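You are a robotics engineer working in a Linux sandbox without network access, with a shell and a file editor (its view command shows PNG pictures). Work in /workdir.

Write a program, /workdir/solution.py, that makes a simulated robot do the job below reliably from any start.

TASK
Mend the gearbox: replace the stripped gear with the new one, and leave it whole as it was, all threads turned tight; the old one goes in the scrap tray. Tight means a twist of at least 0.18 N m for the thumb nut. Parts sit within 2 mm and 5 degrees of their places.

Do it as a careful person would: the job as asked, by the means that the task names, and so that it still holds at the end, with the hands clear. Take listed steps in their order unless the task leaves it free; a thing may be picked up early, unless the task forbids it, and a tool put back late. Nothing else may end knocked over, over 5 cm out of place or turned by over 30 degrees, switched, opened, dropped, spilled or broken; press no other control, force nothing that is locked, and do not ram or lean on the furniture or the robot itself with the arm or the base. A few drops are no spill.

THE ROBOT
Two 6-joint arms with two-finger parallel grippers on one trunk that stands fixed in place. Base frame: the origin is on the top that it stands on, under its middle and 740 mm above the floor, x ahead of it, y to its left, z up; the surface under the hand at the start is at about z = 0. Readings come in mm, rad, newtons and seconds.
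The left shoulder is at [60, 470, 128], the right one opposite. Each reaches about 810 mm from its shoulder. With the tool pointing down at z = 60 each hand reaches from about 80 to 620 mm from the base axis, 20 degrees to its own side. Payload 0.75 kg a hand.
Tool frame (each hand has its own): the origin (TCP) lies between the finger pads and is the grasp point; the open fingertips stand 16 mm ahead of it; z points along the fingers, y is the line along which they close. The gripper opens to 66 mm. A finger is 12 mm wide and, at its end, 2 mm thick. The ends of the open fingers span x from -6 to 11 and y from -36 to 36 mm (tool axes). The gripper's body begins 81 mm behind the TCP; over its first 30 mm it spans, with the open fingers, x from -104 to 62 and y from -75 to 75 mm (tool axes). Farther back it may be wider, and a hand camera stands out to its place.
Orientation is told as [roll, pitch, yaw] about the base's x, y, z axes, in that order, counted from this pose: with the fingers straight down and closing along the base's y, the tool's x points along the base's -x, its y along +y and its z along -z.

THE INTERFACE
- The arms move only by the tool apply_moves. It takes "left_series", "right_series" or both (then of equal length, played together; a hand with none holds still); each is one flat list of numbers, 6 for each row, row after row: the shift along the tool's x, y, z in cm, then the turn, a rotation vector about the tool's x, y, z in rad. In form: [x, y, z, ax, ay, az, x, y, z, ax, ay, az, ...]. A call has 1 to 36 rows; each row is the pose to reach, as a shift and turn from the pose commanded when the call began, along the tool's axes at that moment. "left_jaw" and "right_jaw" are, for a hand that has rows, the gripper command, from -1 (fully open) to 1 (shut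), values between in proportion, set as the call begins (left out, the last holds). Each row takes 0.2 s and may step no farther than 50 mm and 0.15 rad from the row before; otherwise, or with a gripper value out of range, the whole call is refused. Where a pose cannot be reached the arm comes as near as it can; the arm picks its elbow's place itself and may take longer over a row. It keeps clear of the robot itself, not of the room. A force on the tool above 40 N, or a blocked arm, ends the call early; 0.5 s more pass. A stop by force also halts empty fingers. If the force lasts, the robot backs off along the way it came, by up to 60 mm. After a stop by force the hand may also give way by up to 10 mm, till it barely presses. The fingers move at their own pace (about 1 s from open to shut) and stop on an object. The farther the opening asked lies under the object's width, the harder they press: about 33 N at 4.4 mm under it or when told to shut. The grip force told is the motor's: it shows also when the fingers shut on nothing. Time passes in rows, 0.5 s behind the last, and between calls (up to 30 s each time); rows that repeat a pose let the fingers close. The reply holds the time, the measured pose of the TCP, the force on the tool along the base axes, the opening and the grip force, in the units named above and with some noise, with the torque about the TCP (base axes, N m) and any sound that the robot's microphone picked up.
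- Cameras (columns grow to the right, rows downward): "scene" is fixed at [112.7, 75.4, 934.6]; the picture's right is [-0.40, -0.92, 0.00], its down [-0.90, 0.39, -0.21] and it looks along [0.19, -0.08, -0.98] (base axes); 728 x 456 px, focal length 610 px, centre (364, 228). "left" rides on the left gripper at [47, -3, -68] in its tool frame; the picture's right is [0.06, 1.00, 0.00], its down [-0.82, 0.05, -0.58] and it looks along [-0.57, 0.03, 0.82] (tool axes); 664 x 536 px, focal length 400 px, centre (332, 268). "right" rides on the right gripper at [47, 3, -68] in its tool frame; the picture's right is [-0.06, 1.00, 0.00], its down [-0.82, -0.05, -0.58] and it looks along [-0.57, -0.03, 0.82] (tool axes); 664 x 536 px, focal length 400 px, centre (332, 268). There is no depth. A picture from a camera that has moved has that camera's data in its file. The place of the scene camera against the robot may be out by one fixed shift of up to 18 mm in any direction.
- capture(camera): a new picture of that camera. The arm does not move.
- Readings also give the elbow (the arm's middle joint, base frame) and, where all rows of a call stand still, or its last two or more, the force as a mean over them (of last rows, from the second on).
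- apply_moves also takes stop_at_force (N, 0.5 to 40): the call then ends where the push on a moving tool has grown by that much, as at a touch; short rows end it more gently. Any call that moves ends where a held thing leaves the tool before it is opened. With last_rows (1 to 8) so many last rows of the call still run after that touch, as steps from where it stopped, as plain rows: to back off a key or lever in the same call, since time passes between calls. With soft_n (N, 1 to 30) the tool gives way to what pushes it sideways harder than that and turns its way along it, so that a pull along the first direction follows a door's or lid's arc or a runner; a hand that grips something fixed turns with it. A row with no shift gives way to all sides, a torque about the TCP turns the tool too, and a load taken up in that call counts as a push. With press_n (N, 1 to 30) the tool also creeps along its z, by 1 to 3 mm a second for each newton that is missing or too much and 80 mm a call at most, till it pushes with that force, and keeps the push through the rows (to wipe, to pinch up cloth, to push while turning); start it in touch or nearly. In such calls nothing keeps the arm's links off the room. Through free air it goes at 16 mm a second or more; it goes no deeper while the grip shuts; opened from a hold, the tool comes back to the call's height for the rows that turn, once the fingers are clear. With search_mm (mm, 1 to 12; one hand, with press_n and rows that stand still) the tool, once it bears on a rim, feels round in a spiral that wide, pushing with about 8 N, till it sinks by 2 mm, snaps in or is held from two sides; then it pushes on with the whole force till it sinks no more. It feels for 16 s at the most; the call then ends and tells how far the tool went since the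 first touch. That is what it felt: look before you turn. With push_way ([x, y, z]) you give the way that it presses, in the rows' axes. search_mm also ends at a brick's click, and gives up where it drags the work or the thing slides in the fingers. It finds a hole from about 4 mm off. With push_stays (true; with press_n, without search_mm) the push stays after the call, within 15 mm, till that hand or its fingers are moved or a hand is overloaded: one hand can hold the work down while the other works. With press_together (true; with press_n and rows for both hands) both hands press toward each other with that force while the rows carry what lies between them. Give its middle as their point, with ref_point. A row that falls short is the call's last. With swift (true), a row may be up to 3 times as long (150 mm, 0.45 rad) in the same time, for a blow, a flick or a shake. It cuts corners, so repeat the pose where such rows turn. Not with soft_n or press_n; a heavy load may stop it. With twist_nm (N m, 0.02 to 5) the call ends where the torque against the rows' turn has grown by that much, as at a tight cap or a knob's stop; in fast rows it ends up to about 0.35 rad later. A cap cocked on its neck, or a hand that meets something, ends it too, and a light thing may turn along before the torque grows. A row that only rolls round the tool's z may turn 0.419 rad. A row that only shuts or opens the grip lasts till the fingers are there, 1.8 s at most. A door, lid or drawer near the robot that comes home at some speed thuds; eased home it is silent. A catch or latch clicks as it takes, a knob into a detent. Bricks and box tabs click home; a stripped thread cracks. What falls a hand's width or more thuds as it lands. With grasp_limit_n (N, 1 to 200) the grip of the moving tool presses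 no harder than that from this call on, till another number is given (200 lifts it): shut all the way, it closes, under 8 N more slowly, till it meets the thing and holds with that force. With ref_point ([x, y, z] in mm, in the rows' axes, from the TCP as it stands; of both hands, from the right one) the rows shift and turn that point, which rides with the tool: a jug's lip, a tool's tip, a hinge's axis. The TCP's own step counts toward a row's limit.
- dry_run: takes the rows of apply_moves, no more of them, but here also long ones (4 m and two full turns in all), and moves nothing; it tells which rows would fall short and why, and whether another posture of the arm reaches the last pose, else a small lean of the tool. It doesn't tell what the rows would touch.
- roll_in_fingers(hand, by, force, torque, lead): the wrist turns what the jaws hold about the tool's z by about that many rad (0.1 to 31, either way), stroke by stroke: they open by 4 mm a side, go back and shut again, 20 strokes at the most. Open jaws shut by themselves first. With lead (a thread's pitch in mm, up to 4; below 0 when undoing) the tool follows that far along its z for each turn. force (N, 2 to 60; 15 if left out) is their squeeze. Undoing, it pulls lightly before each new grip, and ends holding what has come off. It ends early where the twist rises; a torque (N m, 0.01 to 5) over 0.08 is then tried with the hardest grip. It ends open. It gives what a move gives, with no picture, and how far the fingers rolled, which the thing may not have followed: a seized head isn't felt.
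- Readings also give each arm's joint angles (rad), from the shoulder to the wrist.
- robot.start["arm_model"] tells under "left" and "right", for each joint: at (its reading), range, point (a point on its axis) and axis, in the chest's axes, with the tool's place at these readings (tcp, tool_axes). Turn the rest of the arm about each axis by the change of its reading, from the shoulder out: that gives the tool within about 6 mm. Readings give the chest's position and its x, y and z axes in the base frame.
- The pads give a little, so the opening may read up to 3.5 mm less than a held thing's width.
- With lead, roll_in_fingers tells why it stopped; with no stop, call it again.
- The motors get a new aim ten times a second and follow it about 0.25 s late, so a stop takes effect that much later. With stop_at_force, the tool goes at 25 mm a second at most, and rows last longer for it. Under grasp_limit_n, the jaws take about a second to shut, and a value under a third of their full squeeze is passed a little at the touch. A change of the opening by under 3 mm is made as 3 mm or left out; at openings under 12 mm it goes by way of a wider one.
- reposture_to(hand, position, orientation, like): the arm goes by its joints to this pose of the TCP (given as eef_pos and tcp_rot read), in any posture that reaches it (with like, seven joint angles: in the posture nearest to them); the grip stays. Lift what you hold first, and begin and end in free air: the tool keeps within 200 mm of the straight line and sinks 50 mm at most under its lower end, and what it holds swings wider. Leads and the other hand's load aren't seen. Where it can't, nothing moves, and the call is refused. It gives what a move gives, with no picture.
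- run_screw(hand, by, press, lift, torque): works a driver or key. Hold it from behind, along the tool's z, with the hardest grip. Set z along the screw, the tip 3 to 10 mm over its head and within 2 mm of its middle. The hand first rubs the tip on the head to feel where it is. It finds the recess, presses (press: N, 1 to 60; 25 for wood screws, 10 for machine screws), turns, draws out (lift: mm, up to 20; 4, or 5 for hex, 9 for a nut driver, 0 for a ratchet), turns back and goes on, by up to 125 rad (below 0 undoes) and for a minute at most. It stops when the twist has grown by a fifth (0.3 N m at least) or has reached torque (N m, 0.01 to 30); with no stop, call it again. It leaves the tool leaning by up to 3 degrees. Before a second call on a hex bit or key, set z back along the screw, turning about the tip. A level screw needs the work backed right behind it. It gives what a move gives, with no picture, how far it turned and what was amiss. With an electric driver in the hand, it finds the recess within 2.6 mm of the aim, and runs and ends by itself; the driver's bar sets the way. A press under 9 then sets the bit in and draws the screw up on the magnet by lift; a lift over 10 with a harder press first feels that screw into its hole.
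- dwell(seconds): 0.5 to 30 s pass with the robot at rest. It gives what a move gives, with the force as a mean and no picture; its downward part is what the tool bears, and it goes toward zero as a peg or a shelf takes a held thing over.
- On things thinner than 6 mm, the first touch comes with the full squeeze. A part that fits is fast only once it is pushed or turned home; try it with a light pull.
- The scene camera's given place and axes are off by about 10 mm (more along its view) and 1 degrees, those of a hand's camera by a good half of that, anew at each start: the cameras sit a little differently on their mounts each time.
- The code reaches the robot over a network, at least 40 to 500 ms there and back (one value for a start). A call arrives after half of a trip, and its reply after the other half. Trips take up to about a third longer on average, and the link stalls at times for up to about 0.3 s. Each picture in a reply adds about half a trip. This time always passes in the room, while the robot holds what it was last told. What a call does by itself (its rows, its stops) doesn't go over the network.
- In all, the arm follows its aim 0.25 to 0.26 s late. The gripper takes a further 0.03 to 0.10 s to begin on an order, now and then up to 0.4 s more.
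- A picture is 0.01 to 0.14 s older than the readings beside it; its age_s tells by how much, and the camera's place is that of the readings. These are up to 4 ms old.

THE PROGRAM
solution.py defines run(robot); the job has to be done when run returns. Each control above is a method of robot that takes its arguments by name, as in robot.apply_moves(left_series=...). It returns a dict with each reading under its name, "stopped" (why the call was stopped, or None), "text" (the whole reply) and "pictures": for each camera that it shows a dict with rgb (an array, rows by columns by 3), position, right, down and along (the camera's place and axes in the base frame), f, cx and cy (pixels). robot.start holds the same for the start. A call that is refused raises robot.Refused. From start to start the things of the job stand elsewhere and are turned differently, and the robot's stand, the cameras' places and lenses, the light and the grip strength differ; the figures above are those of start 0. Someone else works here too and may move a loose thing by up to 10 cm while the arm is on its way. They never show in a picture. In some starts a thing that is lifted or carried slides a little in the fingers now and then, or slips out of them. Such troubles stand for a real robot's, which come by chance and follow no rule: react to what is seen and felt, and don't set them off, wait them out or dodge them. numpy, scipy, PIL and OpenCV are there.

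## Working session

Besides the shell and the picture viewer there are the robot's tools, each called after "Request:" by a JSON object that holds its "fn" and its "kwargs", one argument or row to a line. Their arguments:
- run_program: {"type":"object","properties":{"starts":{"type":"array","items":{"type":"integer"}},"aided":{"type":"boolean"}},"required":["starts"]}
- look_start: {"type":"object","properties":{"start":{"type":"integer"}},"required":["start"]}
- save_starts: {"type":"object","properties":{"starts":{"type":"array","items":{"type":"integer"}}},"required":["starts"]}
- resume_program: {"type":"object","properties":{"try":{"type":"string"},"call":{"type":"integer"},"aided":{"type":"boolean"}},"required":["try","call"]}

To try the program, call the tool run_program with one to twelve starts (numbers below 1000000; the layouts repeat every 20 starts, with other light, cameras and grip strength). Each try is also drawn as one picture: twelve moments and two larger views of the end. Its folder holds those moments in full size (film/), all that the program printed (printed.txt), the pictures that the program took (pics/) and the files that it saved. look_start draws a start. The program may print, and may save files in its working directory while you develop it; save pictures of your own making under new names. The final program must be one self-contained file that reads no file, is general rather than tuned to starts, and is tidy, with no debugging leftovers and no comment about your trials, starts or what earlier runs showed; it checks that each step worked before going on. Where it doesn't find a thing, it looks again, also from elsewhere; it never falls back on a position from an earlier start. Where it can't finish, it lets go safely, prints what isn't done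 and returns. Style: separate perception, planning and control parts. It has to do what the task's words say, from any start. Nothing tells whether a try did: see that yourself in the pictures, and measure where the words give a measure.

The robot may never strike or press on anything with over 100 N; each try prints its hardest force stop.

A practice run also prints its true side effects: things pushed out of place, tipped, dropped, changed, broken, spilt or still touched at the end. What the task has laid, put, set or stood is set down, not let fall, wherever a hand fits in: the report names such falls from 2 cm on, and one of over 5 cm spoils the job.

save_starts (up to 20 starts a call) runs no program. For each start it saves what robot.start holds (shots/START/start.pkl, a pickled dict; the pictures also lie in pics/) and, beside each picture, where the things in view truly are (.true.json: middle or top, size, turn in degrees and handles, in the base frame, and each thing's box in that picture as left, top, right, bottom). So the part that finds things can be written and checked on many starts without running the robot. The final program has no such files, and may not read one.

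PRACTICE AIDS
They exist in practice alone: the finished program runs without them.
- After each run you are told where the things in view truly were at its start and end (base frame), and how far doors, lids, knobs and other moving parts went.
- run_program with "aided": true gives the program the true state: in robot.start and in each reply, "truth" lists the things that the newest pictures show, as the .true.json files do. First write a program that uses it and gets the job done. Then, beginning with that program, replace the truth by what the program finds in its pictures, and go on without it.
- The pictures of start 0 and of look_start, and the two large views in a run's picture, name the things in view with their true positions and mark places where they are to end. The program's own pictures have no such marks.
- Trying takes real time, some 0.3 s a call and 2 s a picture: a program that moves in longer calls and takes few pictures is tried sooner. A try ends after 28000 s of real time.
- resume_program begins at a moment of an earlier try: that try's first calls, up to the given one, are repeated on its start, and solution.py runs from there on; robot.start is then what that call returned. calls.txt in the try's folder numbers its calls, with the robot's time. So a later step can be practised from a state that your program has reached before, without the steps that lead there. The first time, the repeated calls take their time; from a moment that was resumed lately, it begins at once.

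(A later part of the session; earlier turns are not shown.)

```bash
cd /workdir; wc -l src/*.py; cat src/10_head.py src/20_shapes.py
```

```text
  189 src/10_head.py
  151 src/20_shapes.py
  128 src/25_things.py
  344 src/30_fit.py
  191 src/40_bench.py
  213 src/50_control.py
  202 src/60_plan.py
  424 src/70_job.py
 1842 total
"""Mend the gearbox: swap the stripped gear for the new one and close the box again.

Lengths are in mm and angles in rad. A pose is a 4x4 matrix; a small change of
pose is a 6-vector (shift, then rotation vector).

  Geometry     poses and the arm's kinematics
  Perception   shapes of the things, edge fitting, self-calibration, search by colour
  Control      moves that allow for sag and friction, the gripper, threads
  Planning     which hand, which grasp, where to lay a part
  Job          the steps in their order, each one checked
"""
from copy import copy
from dataclasses import dataclass
from functools import cached_property
from itertools import product

import cv2
import numpy as np
from scipy.spatial.transform import Rotation


# =====================================================================
# Geometry
# =====================================================================

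SIDES = ("left", "right")
X, Y, Z = np.eye(3)
TOOL_DOWN = np.diag([-1.0, 1.0, -1.0])


def unit(v):
    return v / np.linalg.norm(v, axis=-1, keepdims=True)


def wrapped(angle):
    return (angle + np.pi) % (2 * np.pi) - np.pi


def turn(vector):
    """Rotation matrix of a rotation vector."""
    return cv2.Rodrigues(np.asarray(vector, float))[0]


def turn_vector(matrix):
    return Rotation.from_matrix(matrix).as_rotvec()


def turn_onto(a, b):
    """The least rotation that takes direction a to direction b."""
    axis = np.cross(a, b)
    size = np.linalg.norm(axis)
    if size < 1e-9:
        return np.eye(3) if np.dot(a, b) > 0 else turn(np.pi * X)
    return turn(axis / size * np.arctan2(size, np.dot(a, b)))


def pose(place=(0, 0, 0), axes=np.eye(3)):
    matrix = np.eye(4)
    matrix[:3, :3], matrix[:3, 3] = axes, place
    return matrix


def flat_pose(x, y, z=0.0, yaw=0.0):
    return pose((x, y, z), turn(yaw * Z))


def inverse(matrix):
    return pose(-matrix[:3, :3].T @ matrix[:3, 3], matrix[:3, :3].T)


def carry(matrix, points):
    """Points taken through a pose."""
    return np.asarray(points, float) @ matrix[:3, :3].T + matrix[:3, 3]


def shifted(matrix, shift):
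    return pose(matrix[:3, 3] + shift, matrix[:3, :3])


def at_height(matrix, z):
    return shifted(matrix, (z - matrix[2, 3]) * Z)


def change(step):
    """The pose that stands for a small change."""
    return pose(step[:3], turn(step[3:]))


def change_between(old, new):
    """The small change, along old's own axes, that leads from old to new."""
    relative = inverse(old) @ new
    return np.r_[relative[:3, 3], turn_vector(relative[:3, :3])]


def adjoint(matrix):
    """Takes a small change from a pose's own axes to those that it is given in."""
    axes = matrix[:3, :3]
    return np.block([[axes, np.cross(matrix[:3, 3], axes.T).T], [np.zeros((3, 3)), axes]])


def pose_numbers(tool):
    """A tool's pose as the robot tells it: place, then roll, pitch and yaw."""
    return np.r_[tool[:3, 3], Rotation.from_matrix(tool[:3, :3] @ TOOL_DOWN.T).as_euler("xyz")]


def numbered_pose(values):
    return pose(values[:3], Rotation.from_euler("xyz", values[3:]).as_matrix() @ TOOL_DOWN)


def read_pose(reply, side):
    return numbered_pose(np.r_[reply[side + "_eef_pos"], reply[side + "_tcp_rot"]])


def spread(*sigmas):
    return np.diag(np.square(np.asarray(sigmas, float)))


def yaw_of(matrix):
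    return np.arctan2(matrix[1, 0], matrix[0, 0])


def turned_like(matrix, other):
    """A pose turned about its own z until it faces as the other does."""
    return matrix @ flat_pose(0, 0, 0, yaw_of(inverse(matrix) @ other))


def tilt_of(matrix):
    return np.arccos(np.clip(matrix[2, 2], -1, 1))


def levelled(matrix):
    return flat_pose(*matrix[:3, 3], yaw_of(matrix))


class Chain:
    """Kinematics of one arm as its motors tell it."""

    def __init__(self, model, chest):
        self.used = [j for j, axis in enumerate(model["axis"]) if any(axis)]
        self.axes = unit(np.array(model["axis"], float)[self.used])
        self.points = np.array(model["point"], float)[self.used] + chest
        self.at = np.array(model["at"], float)[self.used]
        self.limits = np.array(model["range"], float)[self.used]
        tool_axes = Rotation.from_matrix(np.array(model["tool_axes"]).T).as_matrix()
        self.tool = pose(np.array(model["tcp"]) + chest, tool_axes)
        self.shoulder = self.points[1]
        self.roll_way = np.sign(self.axes[5] @ self.tool[:3, 2])
        self.wrist_length = np.linalg.norm(self.tool[:3, 3] - self.points[4])

    def forward(self, joints):
        """The tool's pose, and how it moves (shift, turn; base axes) with each joint."""
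        link, axes, points = np.eye(4), [], []
        for axis, point, angle in zip(self.axes, self.points, joints - self.at):
            axes.append(link[:3, :3] @ axis)
            points.append(link[:3, :3] @ point + link[:3, 3])
            rotation = turn(axis * angle)
            link = link @ pose(point - rotation @ point, rotation)
        tool = link @ self.tool
        return tool, np.c_[np.cross(axes, tool[:3, 3] - np.array(points)), axes].T

    def stretch(self, tool):
        """Distance from the shoulder to the wrist."""
        return np.linalg.norm(tool[:3, 3] - self.wrist_length * tool[:3, 2] - self.shoulder)

    def solve(self, target, seed):
        """Joint angles near seed that give the target pose, or come closest."""
        joints = np.array(seed, float)
        for _ in range(40):
            tool, rates = self.forward(joints)
            miss = np.r_[target[:3, 3] - tool[:3, 3], 200 * turn_vector(target[:3, :3] @ tool[:3, :3].T)]
            if np.abs(miss).max() < 0.01:
                break
            rates[3:] *= 200
            step = np.linalg.solve(rates.T @ rates + 4 * np.eye(6), rates.T @ miss)
            joints += step * min(1.0, 0.3 / np.abs(step).max())
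        return joints

    def posture(self, target):
        """Joint angles for a target pose, elbow up and the wrist's roll within half a turn."""
        seed = self.at.copy()
        wrist = target[:3, 3] - self.wrist_length * target[:3, 2]
        now, wanted = (self.points[4] - self.shoulder)[:2], (wrist - self.shoulder)[:2]
        seed[0] += self.axes[0, 2] * wrapped(np.arctan2(wanted[1], wanted[0]) - np.arctan2(now[1], now[0]))
        tool, rates = self.forward(seed)
        seed[5] += np.sign(rates[5, 5]) * wrapped(yaw_of(target) - yaw_of(tool))
        joints = self.solve(target, seed)
        joints[5] = wrapped(joints[5])
        return joints


# =====================================================================
# Perception: shapes
# =====================================================================
# A shape gives points on its edges with their directions, as seen from an eye,
# and tells which points it hides. All is in the frame of the thing it belongs to.

NO_EDGES = np.zeros((0, 3)), np.zeros((0, 3))


def joined(edges):
    edges = [NO_EDGES] + list(edges)
    return np.vstack([e[0] for e in edges]), np.vstack([e[1] for e in edges])


def segment(a, b, gap):
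    a, b = np.asarray(a, float), np.asarray(b, float)
    count = max(1, int(np.linalg.norm(b - a) / gap))
    share = (np.arange(count)[:, None] + 0.5) / count
    return a + share * (b - a), np.tile(unit(b - a), (count, 1))


def circle(middle, radius, gap):
    angles = np.linspace(0, 2 * np.pi, max(12, int(2 * np.pi * radius / gap)), endpoint=False)
    outward = np.c_[np.cos(angles), np.sin(angles), np.zeros_like(angles)]
    return np.asarray(middle) + radius * outward, np.cross(Z, outward)


def teeth(middle, count, root, tip, root_width, tip_width):
    """The outline of a toothed wheel that has a tooth along x."""
    pitch, found = 2 * np.pi / count, []
    corners = [(root, -root_width / 2, 0), (tip, -tip_width / 2, 0), (tip, tip_width / 2, 0), (root, root_width / 2, 0)]
    corners.append(turn(pitch * Z) @ corners[0])
    points, ways = joined(segment(a, b, 1.5) for a, b in zip(corners, corners[1:]))
    for k in range(count):
        rotation = turn(k * pitch * Z).T
        found.append((points @ rotation + middle, ways @ rotation))
    return joined(found)


def slab_span(eye, rays, low, high):
    """Where rays from the eye enter and leave the space between two bounds."""
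    rays = np.where(np.abs(rays) < 1e-9, 1e-9, rays)
    a, b = (low - eye) / rays, (high - eye) / rays
    return np.minimum(a, b), np.maximum(a, b)


class Lines:
    """Edges that look the same from everywhere and hide nothing."""

    def __init__(self, *edges):
        self.fixed = joined(edges)

    def edges(self, eye):
        return self.fixed

    def hides(self, eye, points):
        return np.zeros(len(points), bool)


class Faces(Lines):
    """The edges of the underside or those of the top, as the eye is below or above a height."""

    def __init__(self, under, over, height):
        self.under, self.over, self.height = under, over, height

    def edges(self, eye):
        return (self.over if eye[2] > self.height else self.under).edges(eye)


class Block:
    """A box, with rounded edges if radius is given. With shown false it only hides."""

    def __init__(self, low, high, radius=0.0, shown=True):
        self.low, self.high = np.array(low, float), np.array(high, float)
        self.radius, self.shown = radius, shown

    def edges(self, eye):
        if not self.shown:
            return NO_EDGES
        bounds = {-1: self.low + self.radius, 1: self.high - self.radius}
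        found = []
        for along, b, c in ((0, 1, 2), (1, 2, 0), (2, 0, 1)):
            for side_b, side_c in ((-1, -1), (-1, 1), (1, -1), (1, 1)):
                start = bounds[-1].copy()
                start[b], start[c] = bounds[side_b][b], bounds[side_c][c]
                end = start.copy()
                end[along] = bounds[1][along]
                view = eye - start
                faces_seen = int(view[b] * side_b > self.radius) + int(view[c] * side_c > self.radius)
                if faces_seen == 1 or (faces_seen == 2 and not self.radius):
                    outward = np.zeros(3)
                    outward[b], outward[c] = side_b * abs(view[c]), side_c * abs(view[b])
                    bulge = self.radius * unit(outward)
                    found.append(segment(start + bulge, end + bulge, 3.0))
        return joined(found)

    def hides(self, eye, points):
        inset = 0.6 + 0.5 * self.radius
        enter, leave = slab_span(eye, points - eye, self.low + inset, self.high - inset)
        enter, leave = enter.max(1), leave.min(1)
        return (enter < leave) & (enter < 1) & (leave > 0)


class Rod:
    """An upright cylinder. shown names its edges that can be seen: top, foot, sides."""

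    def __init__(self, x, y, radius, bottom, top, shown=("top", "sides")):
        self.middle, self.radius = np.array([x, y, 0.0]), radius
        self.bottom, self.top, self.shown = bottom, top, shown

    def edges(self, eye):
        found = []
        if "top" in self.shown:
            found.append(circle(self.middle + self.top * Z, self.radius, 1.5))
        if "foot" in self.shown:
            found.append(circle(self.middle + self.bottom * Z, self.radius, 1.5))
        away = (eye - self.middle)[:2]
        if "sides" in self.shown and np.linalg.norm(away) > 1.5 * self.radius:
            half = np.arccos(self.radius / np.linalg.norm(away))
            for angle in np.arctan2(away[1], away[0]) + np.array([-half, half]):
                foot = self.middle + self.radius * np.array([np.cos(angle), np.sin(angle), 0])
                found.append(segment(foot + self.bottom * Z, foot + self.top * Z, 1.5))
        return joined(found)

    def hides(self, eye, points):
        rays, away = points - eye, (eye - self.middle)[:2]
        a, b = (rays[:, :2] ** 2).sum(1) + 1e-9, rays[:, :2] @ away
        square = b * b - a * (away @ away - (self.radius - 0.3) ** 2)
        root = np.sqrt(np.maximum(square, 0))
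        enter, leave = slab_span(eye[2], rays[:, 2], self.bottom + 0.3, self.top - 0.3)
        enter, leave = np.maximum(enter, (-b - root) / a), np.minimum(leave, (root - b) / a)
        return (square > 0) & (enter < leave) & (enter < 1) & (leave > 0)


class Placed:
    """Shapes set at a pose. With shown false they only hide."""

    def __init__(self, shapes, where, shown=True):
        self.shapes, self.where, self.back, self.shown = shapes, where, inverse(where), shown

    def edges(self, eye):
        if not self.shown:
            return NO_EDGES
        points, ways = joined(shape.edges(carry(self.back, eye)) for shape in self.shapes)
        return carry(self.where, points), ways @ self.where[:3, :3].T

    def hides(self, eye, points):
        eye, points = carry(self.back, eye), carry(self.back, points)
        return np.any([shape.hides(eye, points) for shape in self.shapes], axis=0)
```

```bash
cd /workdir; cat src/25_things.py src/30_fit.py
```

```text
# =====================================================================
# Perception: the things of the job
# =====================================================================
# The gearbox's frame lies on the table under the middle of its bar, x along the bar
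# toward the winch drum. A loose part's frame is at the middle of its underside.

BOARD_TOP, HOUSING_TOP, POST_TOP, PIN_TOP, STUD_TOP = 10.0, 46.0, 85.0, 95.6, 105.0
PINS, BOSS_TOPS, STUDS = (-39.0, 0.0, 39.0), (46.4, 54.4, 62.4), (-94.0, 94.0)
THREAD_PITCH, THREAD_LENGTH = 1.0, 6.0
TRAY_FLOOR, TRAY_RIM = 4.0, 26.0
FINGERTIP = 16.0


def dots(xs, ys):
    return np.array(list(product(xs, ys)), float)


def rings(*radii):
    return np.vstack([circle((0, 0, 0), radius, radius / 3)[0][:, :2] for radius in radii])


def square(half, count):
    points = dots(*[np.linspace(-half, half, count + 1)] * 2)
    return points[np.abs(points).max(1) == half]


def lifted(points, z):
    return np.c_[points, np.full(len(points), z)]


@dataclass(eq=False)
class Kind:
    """What things of one sort have in common."""
    shapes: list                # the outline as seen from afar
    face: tuple                 # a height, and points there that have the thing's colour
    around: np.ndarray          # points beside it that do not
    size: tuple = (0, 0, 0)     # half length, half width, height
    detail: list = None         # the outline as seen from close by
    teeth: int = 0              # of a round thing
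    tip_height: float = 0.0     # of the fingertips over its underside, in a grasp
    width: float = 0.0          # the opening that the gripper reads on it
    share: float = 0.6          # how much of its outline must lie on edges for a fit to count
    lean: float = 0.03          # how far it may well lean where it lies
    waist: float = 4.0          # the height of the middle of its broadest part

    @cached_property
    def wire(self):
        """Some sixty points on its edges all round, and their directions."""
        points, ways = joined(shape.edges(1000 * way) for shape in self.shapes for way in (Z, -Z))
        kept = np.unique(points.round(1), axis=0, return_index=True)[1]
        kept = np.sort(kept)[np.linspace(0, len(kept) - 1, 64).astype(int)]
        return points[kept], ways[kept]


def gear_kind(width, share):
    body = [Rod(0, 0, 31.7, 0, 6, shown=()), Rod(0, 0, 10.8, 6, 20, shown=()),
            Lines(*(circle((0, 0, z), 3.15, 0.8) for z in (0, 20)))]
    plain = Faces(*(Lines(circle((0, 0, z), 30.3, 1.5)) for z in (0, 6)), 3)
    toothed = Faces(*(Lines(teeth((0, 0, z), 40, 28.15, 31.4, 2.9, 1.25)) for z in (0, 6)), 3)
    return Kind(body + [plain], (6, rings(19, 25)), rings(40), (31.5, 31.5, 20), body + [toothed],
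                teeth=40, tip_height=8.0, width=width, share=share, lean=0.12, waist=3.0)


PINION_GEAR, HUB_GEAR, WORN_GEAR = gear_kind(15.9, 0.65), gear_kind(17.8, 0.65), gear_kind(15.9, 0.45)
COLLAR = [Rod(0, 0, 6.3, 0, 4, shown=("top", "foot", "sides")), Lines(*(circle((0, 0, z), 3.2, 0.7) for z in (0, 14)))]
NUT = Kind(COLLAR + [Rod(0, 0, 12.25, 4, 14, shown=("top", "foot", "sides"))], (14, rings(6, 9)), rings(20),
           (12.5, 12.5, 14),
           COLLAR + [Rod(0, 0, 12.0, 4, 14, shown=()), Lines(*(teeth((0, 0, z), 24, 11.8, 12.5, 2.2, 0.8) for z in (4, 14)))],
           teeth=24, tip_height=3.5, width=23.7, share=0.7, lean=0.004, waist=9.0)
BAR = Kind([Block((-108, -15, 0), (108, 15, 8)),
            Lines(*(circle((x, 0, z), 3.35, 1.5) for x in PINS + STUDS for z in (0, 8)))],
           (8, dots(range(-102, 103, 17), (-9, 9))),
           np.vstack([dots(range(-90, 91, 30), (-25, 25)), dots((-118, 118), (-8, -3, 3, 8))]), (108, 15, 8),
           tip_height=1.5, width=29.6, share=0.8)
TRAY = Kind([Block((-50, -50, 0), (50, 50, TRAY_RIM), radius=1.0)], (TRAY_RIM, square(41, 4)), square(64, 6),
            (50, 50, TRAY_RIM), share=0.75)

HOUSING = [
    Block((-113.2, -52.1, BOARD_TOP), (113.2, 52.1, HOUSING_TOP), radius=4.8),
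    Block((-55, 25, BOARD_TOP), (-23, 86, 56), shown=False),
    Block((110, -18, BOARD_TOP), (134, 18, 44), shown=False),
    *(Rod(x, 0, 8.3, HOUSING_TOP, POST_TOP, shown=("sides",)) for x in STUDS),
    *(Rod(x, 0, 3.3, POST_TOP, STUD_TOP - 1, shown=()) for x in STUDS),
    *(Rod(x, 0, 5.75, HOUSING_TOP, top) for x, top in zip(PINS, BOSS_TOPS)),
    *(Rod(x, 0, 3.3, HOUSING_TOP, PIN_TOP - 2, shown=()) for x in PINS),
    Lines(*(circle((x, 0, STUD_TOP), 2.1, 1.0) for x in STUDS), *(circle((x, 0, PIN_TOP), 1.6, 1.0) for x in PINS)),
]
HOUSING_COLOURS = [
    ("grey", HOUSING_TOP, dots((-105, -90, -75, 75, 90, 105), (-44, -32, 32, 44))),
    ("not grey", HOUSING_TOP, np.vstack([dots((-100, -75, 0, 25, 50, 75, 100), (-68, 68)), dots((-130, 130), (-45, -35, 35, 45))])),
]

# Straight stretches of a finger's outline in the tool frame, y counted from its inner face.
FINGER_EDGES = np.array([[[13.63, 14.43, -12.65], [8.84, 3.79, 11.55]],
                         [[6.40, 0.05, 16.00], [0.00, 0.00, 16.00]],
                         [[-4.34, 0.68, 9.35], [-19.80, 4.96, -32.60]]])
FINGER_COVER = np.array([[8.5, -0.3, 17], [-2, -0.3, 17], [-25, 6.0, -45], [-5, 90, -45], [21, 90, -28], [17, 22, -28]])


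def on_both_fingers(points, opening):
    return [(points + (0, opening / 2, 0)) * (1, side, 1) for side in (-1, 1)]


def finger_shapes(opening):
    return [Lines(*(segment(a, b, 1.2) for finger in on_both_fingers(FINGER_EDGES, opening) for a, b in finger))]


@dataclass(eq=False)
class Part:
    """A thing of the job. It is seated in the gearbox, lies at a place, or is held with a grip."""
    name: str
    kind: Kind
    colour: str
    seat: np.ndarray = None     # where it belongs, in the gearbox's frame
    seated: bool = False
    place: np.ndarray = None    # where it was last seen lying, in the base frame
    grip: np.ndarray = None     # how it is held, in the tool frame
    lost: bool = False          # place only tells where to begin the search

    @property
    def face(self):
        return (self.colour, *self.kind.face)

    def colours(self, ground):
        """Its pattern of colours when it lies on this ground."""
        return [self.face, (ground, self.kind.face[0], self.kind.around)]

# =====================================================================
# Perception: pictures, search by colour, fitting shapes to edges
# =====================================================================

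# Ranges of log(red / green), log(blue / green) and log(brightness), taken against the board.
COLOURS = {
    "green": ((-0.11, 0.09), (-0.09, 0.09), (-1.0, 0.6)),
    "grey": ((0.11, 0.33), (-0.04, 0.24), (-0.5, 9)),
    "white": ((0.11, 0.33), (-0.04, 0.24), (0.25, 9)),
    "wood": ((0.27, 0.52), (-0.33, -0.07), (0.0, 9)),
    "red": ((0.55, 9), (-0.25, 0.3), (-9, 9)),
    "blue": ((-9, 0.15), (0.28, 9), (-9, 9)),
    "brass": ((0.15, 0.7), (-9, -0.34), (-9, 9)),
}


class Picture:
    def __init__(self, data, side=None, joints=None):
        self.side, self.joints = side, joints
        self.rgb = np.asarray(data["rgb"], np.uint8)
        self.focal, self.middle = data["f"], np.array([data["cx"], data["cy"]]) - 0.5
        axes = np.array([data["right"], data["down"], data["along"]], float).T
        self.camera = pose(data["position"], Rotation.from_matrix(axes).as_matrix())
        self.tones = cv2.GaussianBlur(np.sqrt(self.rgb.astype(np.float32) / 255), (0, 0), 0.7)
        self.open = np.ones(self.rgb.shape[:2], np.uint8)

    def pixels(self, points):
        """Pixels of points in the camera's frame."""
        return points[..., :2] / np.maximum(points[..., 2:], 1.0) * self.focal + self.middle

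    def cover_fingers(self, mount, opening):
        for outline in on_both_fingers(FINGER_COVER, opening):
            corners = self.pixels(carry(inverse(mount), outline))
            cv2.fillPoly(self.open, [corners.round().astype(np.int32)], 0)
        self.open = cv2.erode(self.open, np.ones((7, 7), np.uint8))

    def uncovered(self):
        whole = copy(self)
        whole.open = np.ones_like(self.open)
        return whole

    def shows(self, points):
        """Which points, in the camera's frame, fall on an uncovered part of the picture."""
        spots = self.pixels(points).round().astype(int)
        inside = (points[:, 2] > 20) & np.all((spots > 3) & (spots < np.array(self.open.shape[::-1]) - 4), axis=1)
        inside[inside] = self.open[spots[inside, 1], spots[inside, 0]] > 0
        return inside

    @cached_property
    def tints(self):
        """Each pixel's colour against that of the green board, which takes out light and colour cast."""
        red, green, blue = np.log(cv2.GaussianBlur(self.rgb, (0, 0), 1.0).astype(np.float32) + 4).transpose(2, 0, 1)
        tints = np.dstack([red - green, blue - green, np.maximum(np.maximum(red, green), blue)])
        board = (red < green - 0.04) & (blue < green + 0.05) & (red + blue < 2 * green - 0.14) & (green > 3.5)
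        board &= self.open > 0
        usual = (-0.19, -0.1, np.median(tints[..., 2][self.open > 0]) - 0.3)
        return tints - np.float32(np.median(tints[board], axis=0) if board.sum() > 3000 else usual)

    def colour_at(self, name, points, unseen):
        """How well points in the base frame match a colour ("red", "not red", "red or blue"), from 0 to 1."""
        ahead = carry(inverse(self.camera), points.reshape(-1, 3))
        shown = self.shows(ahead)
        columns, rows = self.pixels(ahead[shown]).round().astype(int).T
        tints, match = self.tints[rows, columns], 0
        for low, high in (np.transpose(COLOURS[word]) for word in name.split() if word in COLOURS):
            inside = np.minimum(tints - low, high - tints) / (0.05, 0.05, 0.25) + 0.5
            match = np.maximum(match, np.clip(inside, 0, 1).prod(1))
        values = np.full(len(ahead), unseen, np.float32)
        values[shown] = 1 - match if name.startswith("not") else match
        return values.reshape(points.shape[:-1])

    @cached_property
    def edge_gaps(self):
        """For each of eight directions, how far each pixel is from an edge that runs that way."""
        smooth = cv2.GaussianBlur(self.tones, (0, 0), 1.0)
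        slopes = np.array([cv2.Sobel(smooth, cv2.CV_32F, *order) for order in ((1, 0), (0, 1))])
        strongest = (slopes ** 2).sum(0).argmax(-1)
        across, down = np.take_along_axis(slopes, strongest[None, ..., None], -1)[..., 0]
        edges = cv2.Canny(np.int16(1000 * across), np.int16(1000 * down), 45, 80, L2gradient=True) > 0
        way = np.arctan2(across, -down)
        return np.array([cv2.distanceTransform(np.uint8(~edges | (np.abs(np.sin(way - k * np.pi / 8)) > 0.4)),
                                               cv2.DIST_L2, 3) for k in range(8)])

    def edges_across(self, spots, ways, reach):
        """Offsets and strengths of the edges met when going across each spot's way."""
        normals = ways[:, ::-1] * (1, -1)
        offsets = np.arange(-reach - 1, reach + 1.1, 0.5)
        profile = 0
        for along in (-1.2, 0, 1.2):
            track = ((spots + along * ways)[:, None] + offsets[:, None] * normals[:, None]).astype(np.float32)
            profile = profile + cv2.remap(self.tones, track[..., 0], track[..., 1], cv2.INTER_CUBIC,
                                          borderMode=cv2.BORDER_REPLICATE) / 3
        slope = profile[:, 2:] - profile[:, :-2]
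        grey = slope.mean(2, keepdims=True)
        slope = np.sqrt(grey[..., 0] ** 2 + 4 * ((slope - grey) ** 2).sum(2))
        before, here, after = slope[:, :-2], slope[:, 1:-1], slope[:, 2:]
        peak = (here > before) & (here >= after)
        exact = offsets[2:-2] + 0.25 * (before - after) / np.minimum(before - 2 * here + after, -1e-9)
        return normals, np.where(peak, exact, 0), peak * (here ** 2 / (here ** 2 + 0.02 ** 2)) ** 2


def level_grid(xs, ys, z):
    return np.stack(np.broadcast_arrays(xs[:, None], ys[None, :], z), axis=-1).astype(float)


def search_colours(picture, colours, near, reach, turns=(0.0,), cell=3.0, count=3):
    """The level poses, within reach of near, at which a pattern of colours matches best; with their scores."""
    margin = int(max(np.linalg.norm(points, axis=1).max() for _, _, points in colours) / cell) + 1
    half = int(reach / cell)
    steps, size = cell * np.arange(-half - margin, half + margin + 1), 2 * half + 1
    layers = [picture.colour_at(name, level_grid(near[0, 3] + steps, near[1, 3] + steps, near[2, 3] + z), 0.25)
              for name, z, _ in colours]
    yaws = yaw_of(near) + np.asarray(turns)
    scores = np.ones((len(yaws), size, size), np.float32)
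    for score, yaw in zip(scores, yaws):
        for layer, (_, _, points) in zip(layers, colours):
            corners = (points @ turn(yaw * Z)[:2, :2].T / cell).round().astype(int) + margin
            score *= sum(layer[i:i + size, j:j + size] for i, j in corners) / len(corners)
    best = cv2.GaussianBlur(scores.max(0), (0, 0), 0.8) ** (1 / len(colours))
    found, apart = [], int(20 / cell)
    for _ in range(count):
        i, j = np.unravel_index(best.argmax(), best.shape)
        place = near[:3, 3] + cell * np.array([i - half, j - half, 0])
        found.append((flat_pose(*place, yaws[scores[:, i, j].argmax()]), best[i, j]))
        best[max(i - apart, 0):i + apart, max(j - apart, 0):j + apart] = 0
    return found


def likeness(pictures, part, places, axes, width):
    """How well a part matches the pictures' edges and colours at each of many poses, given by its waist."""
    def placed(points):
        return places[:, None] + (points - part.kind.waist * Z) @ axes.transpose(0, 2, 1)

    points, ways = part.kind.wire
    outline, further = placed(points), placed(points + ways)
    inner, outer = (placed(lifted(flat, part.kind.waist)) for flat in (part.kind.face[1][::2], part.kind.around[::2]))
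    total, weight = 0, 0.4
    for picture in pictures:
        back = inverse(picture.camera)
        ahead = carry(back, outline)
        shown = picture.shows(ahead.reshape(-1, 3)).reshape(ahead.shape[:2])
        spots = picture.pixels(ahead[shown])
        along = picture.pixels(carry(back, further[shown])) - spots
        way = np.round(np.arctan2(along[:, 1], along[:, 0]) * 8 / np.pi).astype(int) % 8
        columns, rows = spots.round().astype(int).T
        near = np.zeros(shown.shape)
        near[shown] = np.exp(-(picture.edge_gaps[way, rows, columns] * ahead[shown, 2] / picture.focal / width) ** 2)
        colour = picture.colour_at(part.colour, inner, 0.5).mean(1)
        colour *= 1 - 0.6 * picture.colour_at(part.colour, outer, 0.5).mean(1)
        total, weight = total + near.mean(1) * colour, weight + shown.mean(1)
    return total / weight


def search_poses(pictures, part, places, axes, count=4):
    """Improve the best of many guessed poses by trial and error; give the best few that differ, with their scores."""
    random, reach = np.random.default_rng(len(pictures)), part.kind.size[0]
    swing = np.array([1 / part.kind.size[1], 1 / reach, 1 / reach])
    for width, kept, tries in ((6, 400, 12), (4, 200, 20), (3, 100, 30), (2, 60, 30), (1.5, 40, 30), (1.2, 40, 1)):
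        scores = likeness(pictures, part, places, axes, width)
        family = len(scores) // min(len(scores), 2 * kept) if width == 6 else brood
        best = scores.reshape(-1, family).argmax(1) + family * np.arange(len(scores) // family)
        best = best[np.argsort(-scores[best])[:kept]]
        brood, steps = tries, random.normal(size=(kept, tries, 6)) * width * random.random((kept, tries, 1))
        steps[:, 0] = 0
        steps = steps.reshape(-1, 6)
        places = np.repeat(places[best], tries, 0) + steps[:, :3] * (1, 1, 2)
        axes = np.repeat(axes[best], tries, 0) @ Rotation.from_rotvec(steps[:, 3:] * swing).as_matrix()
    found = []
    for place, turned, score in zip(places, axes, scores[best]):
        where = pose(place, turned) @ pose(-part.kind.waist * Z)
        if all(np.abs(carry(where, part.kind.wire[0]) - carry(other, part.kind.wire[0])).max() > 8 for other, _ in found):
            found.append((where, score))
    return found[:count]


@dataclass
class Fit:
    seen: np.ndarray     # the thing's pose in the camera's frame
    doubt: np.ndarray    # its covariance, along the thing's own axes
    share: float         # the share of its visible outline that lies on edges
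    count: int           # how many points of the outline are visible
    cost: float          # how far it lies from what was expected (squared, in sigmas)

    @property
    def merit(self):
        return self.share - 0.002 * self.cost


def visible_edges(picture, shapes, seen):
    eye = inverse(seen)[:3, 3]
    points, ways = joined(shape.edges(eye) for shape in shapes)
    keep = picture.shows(carry(seen, points))
    points, ways = points[keep], ways[keep]
    keep = ~np.any([shape.hides(eye, points) for shape in shapes], axis=0)
    return points[keep], ways[keep]


def pixel_rates(picture, seen, points, normals):
    """How fast each point moves along its normal in the picture as the pose changes."""
    ahead = carry(seen, points)
    pull = np.c_[normals, -(normals * ahead[:, :2]).sum(1) / ahead[:, 2]] * picture.focal / ahead[:, 2:]
    pull = pull @ seen[:3, :3]
    return np.c_[pull, np.cross(points, pull)]


def refine(picture, shapes, expected, doubt, start, widths):
    """Draw the outline onto nearby edges, looking less far in each round."""
    seen, belief, clutter = start, np.linalg.inv(doubt), 0.15
    for width in widths:
        points, ways = visible_edges(picture, shapes, seen)
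        if len(points) < 12:
            return Fit(expected, doubt, 0.0, 0, 0.0)
        spots = picture.pixels(carry(seen, points))
        ways = unit(picture.pixels(carry(seen, points + 0.01 * ways)) - spots + 1e-9)
        normals, offsets, strengths = picture.edges_across(spots, ways, int(2.5 * width + 2))
        rates = pixel_rates(picture, seen, points, normals)
        gone, step = change_between(expected, seen), np.zeros(6)
        for _ in range(4):
            misses = offsets - (rates @ step)[:, None]
            votes = strengths * np.exp(-0.5 * (misses / width) ** 2)
            total = votes.sum(1) + clutter
            weights, pulls = votes.sum(1) / total, (votes * misses).sum(1) / total
            noise = 4 * width ** 2
            information = (rates.T * weights) @ rates / noise + belief
            step += np.linalg.solve(information, rates.T @ pulls / noise - belief @ (gone + step))
        seen = seen @ change(step)
    gone = change_between(expected, seen)
    return Fit(seen, np.linalg.inv(information), weights.mean() * (1 + clutter), len(points), gone @ belief @ gone)


def fit_shapes(picture, shapes, expected, doubt):
    """Best fit of the shapes near an expected pose; where that is vague, from several beginnings."""
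    points, _ = visible_edges(picture, shapes, expected)
    if len(points) < 12:
        return Fit(expected, doubt, 0.0, 0, 0.0)
    root = np.linalg.cholesky(doubt)
    rates = np.vstack([pixel_rates(picture, expected, points, np.tile(way, (len(points), 1))) for way in np.eye(2)])
    _, sizes, modes = np.linalg.svd(rates @ root / np.sqrt(len(points)), full_matrices=False)
    steps = [np.zeros(6)]
    for size, mode in zip(sizes[:3], modes[:3]):
        if size > 5:
            steps = [step + root @ mode * far for step in steps for far in (0, -1.5, 1.5)]
    widest = np.clip(0.8 * np.linalg.norm(sizes), 3, 12)
    widths = [w for w in (12, 8, 5.5, 4, 2.5, 1.5) if w <= widest + 1]
    fits = [refine(picture, shapes, expected, doubt, expected @ change(step), widths) for step in steps]
    best = max(fits, key=lambda fit: fit.merit)
    return refine(picture, shapes, expected, doubt, best.seen, (1.5, 1, 1))


def fit_thing(picture, kind, expected, doubt, others=()):
    """Fit a thing by its plain outline and then, if it is close enough, by its teeth."""
    fit = fit_shapes(picture, kind.shapes + list(others), expected, doubt)
    if not kind.teeth or not fit.count or np.linalg.norm(fit.seen[:3, 3]) > 6 * kind.size[0] + 70:
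        return fit
    doubt = doubt + spread(0, 0, 0, 0, 0, 1)
    starts = [fit.seen @ flat_pose(0, 0, 0, phase * 2 * np.pi / kind.teeth) for phase in (-0.25, 0, 0.25, 0.5)]
    fits = [refine(picture, kind.detail + list(others), expected, doubt, start, (3, 2, 1.5, 1, 1)) for start in starts]
    return max(fits, key=lambda fit: fit.merit)


# =====================================================================
# Perception: self-calibration
# =====================================================================

class Calibration:
    """Kalman filter over what the readings get wrong, and over the gearbox's place.

    For each arm it holds the joints' offsets, a shift of its foot, the camera's seat
    on the hand, and a small wobble of the hand that fades as the arm moves on.
    """
    OFFSETS, FOOT, SEAT, WOBBLE = slice(0, 6), slice(6, 9), slice(9, 15), slice(15, 21)
    WOBBLE_SIGMAS = [0.3] * 3 + [0.002] * 3
    ARM_SIGMAS = ([0.015, 0.015, 0.015, 0.035, 0.035, 0.05] + [3.0] * 3
                  + [4.0, 4.0, 6.5] + [0.007] * 3 + WOBBLE_SIGMAS)
    GEARBOX = slice(42, 45)

    def __init__(self, chains, mounts):
        self.chains, self.mounts = chains, mounts
        self.slots = {side: slice(21 * k, 21 * k + 21) for k, side in enumerate(chains)}
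        self.state = np.zeros(45)
        self.doubt = spread(*self.ARM_SIGMAS, *self.ARM_SIGMAS, 100, 100, 1)

    def tool(self, side, joints, state=None):
        """Where the tool truly is at these readings."""
        own = (self.state if state is None else state)[self.slots[side]]
        tool, _ = self.chains[side].forward(joints + own[self.OFFSETS])
        return shifted(tool, own[self.FOOT]) @ change(own[self.WOBBLE])

    def joints(self, side, tool, seed=None):
        """The readings at which the tool truly has this pose."""
        own, chain = self.state[self.slots[side]], self.chains[side]
        target = shifted(tool @ inverse(change(own[self.WOBBLE])), -own[self.FOOT])
        true = chain.posture(target) if seed is None else chain.solve(target, seed + own[self.OFFSETS])
        return true - own[self.OFFSETS]

    def mount(self, side, state=None):
        """The camera's pose in the tool frame."""
        own = (self.state if state is None else state)[self.slots[side]]
        return self.mounts[side] @ change(own[self.SEAT])

    def camera(self, side, joints, state=None):
        return self.tool(side, joints, state) @ self.mount(side, state)

    def gearbox(self, state=None):
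        x, y, yaw = (self.state if state is None else state)[self.GEARBOX]
        return flat_pose(x, y, 0, yaw)

    def put_gearbox(self, where):
        self.state[self.GEARBOX] = where[0, 3], where[1, 3], yaw_of(where)

    def gearbox_moved(self, sigma):
        self.doubt[self.GEARBOX, self.GEARBOX] += spread(sigma, sigma, sigma / 100)

    def arm_moved(self, side, distance):
        index = np.arange(45)[self.slots[side]][self.WOBBLE]
        kept = np.exp(-distance / 150)
        self.state[index] *= kept
        self.doubt[index] *= kept
        self.doubt[:, index] *= kept
        self.doubt[index, index] += (1 - kept ** 2) * np.square(self.WOBBLE_SIGMAS)

    def _rates(self, predict, state):
        here = predict(state)
        return np.array([change_between(here, predict(state + step)) / 1e-4 for step in 1e-4 * np.eye(45)]).T

    def expect(self, predict):
        """The pose that predict(state) gives, and its covariance."""
        rates = self._rates(predict, self.state)
        return predict(self.state), rates @ self.doubt @ rates.T + spread(*[0.03] * 3, *[2e-4] * 3)

    def learn(self, predict, expected_doubt, fit):
        """Take in a fit that was made with expect(predict) as its prior."""
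        state = self.state
        for _ in range(3):
            rates = self._rates(predict, state)
            doubt = rates @ self.doubt @ rates.T + spread(*[0.03] * 3, *[2e-4] * 3)
            gain = self.doubt @ rates.T @ np.linalg.inv(doubt)
            state = self.state + gain @ (change_between(predict(state), fit.seen) + rates @ (state - self.state))
        news = np.linalg.inv(fit.doubt) - np.linalg.inv(expected_doubt)
        self.state = state
        self.doubt = self.doubt - gain @ (doubt - np.linalg.inv(np.linalg.inv(doubt) + news)) @ gain.T
        self.doubt = (self.doubt + self.doubt.T) / 2
```

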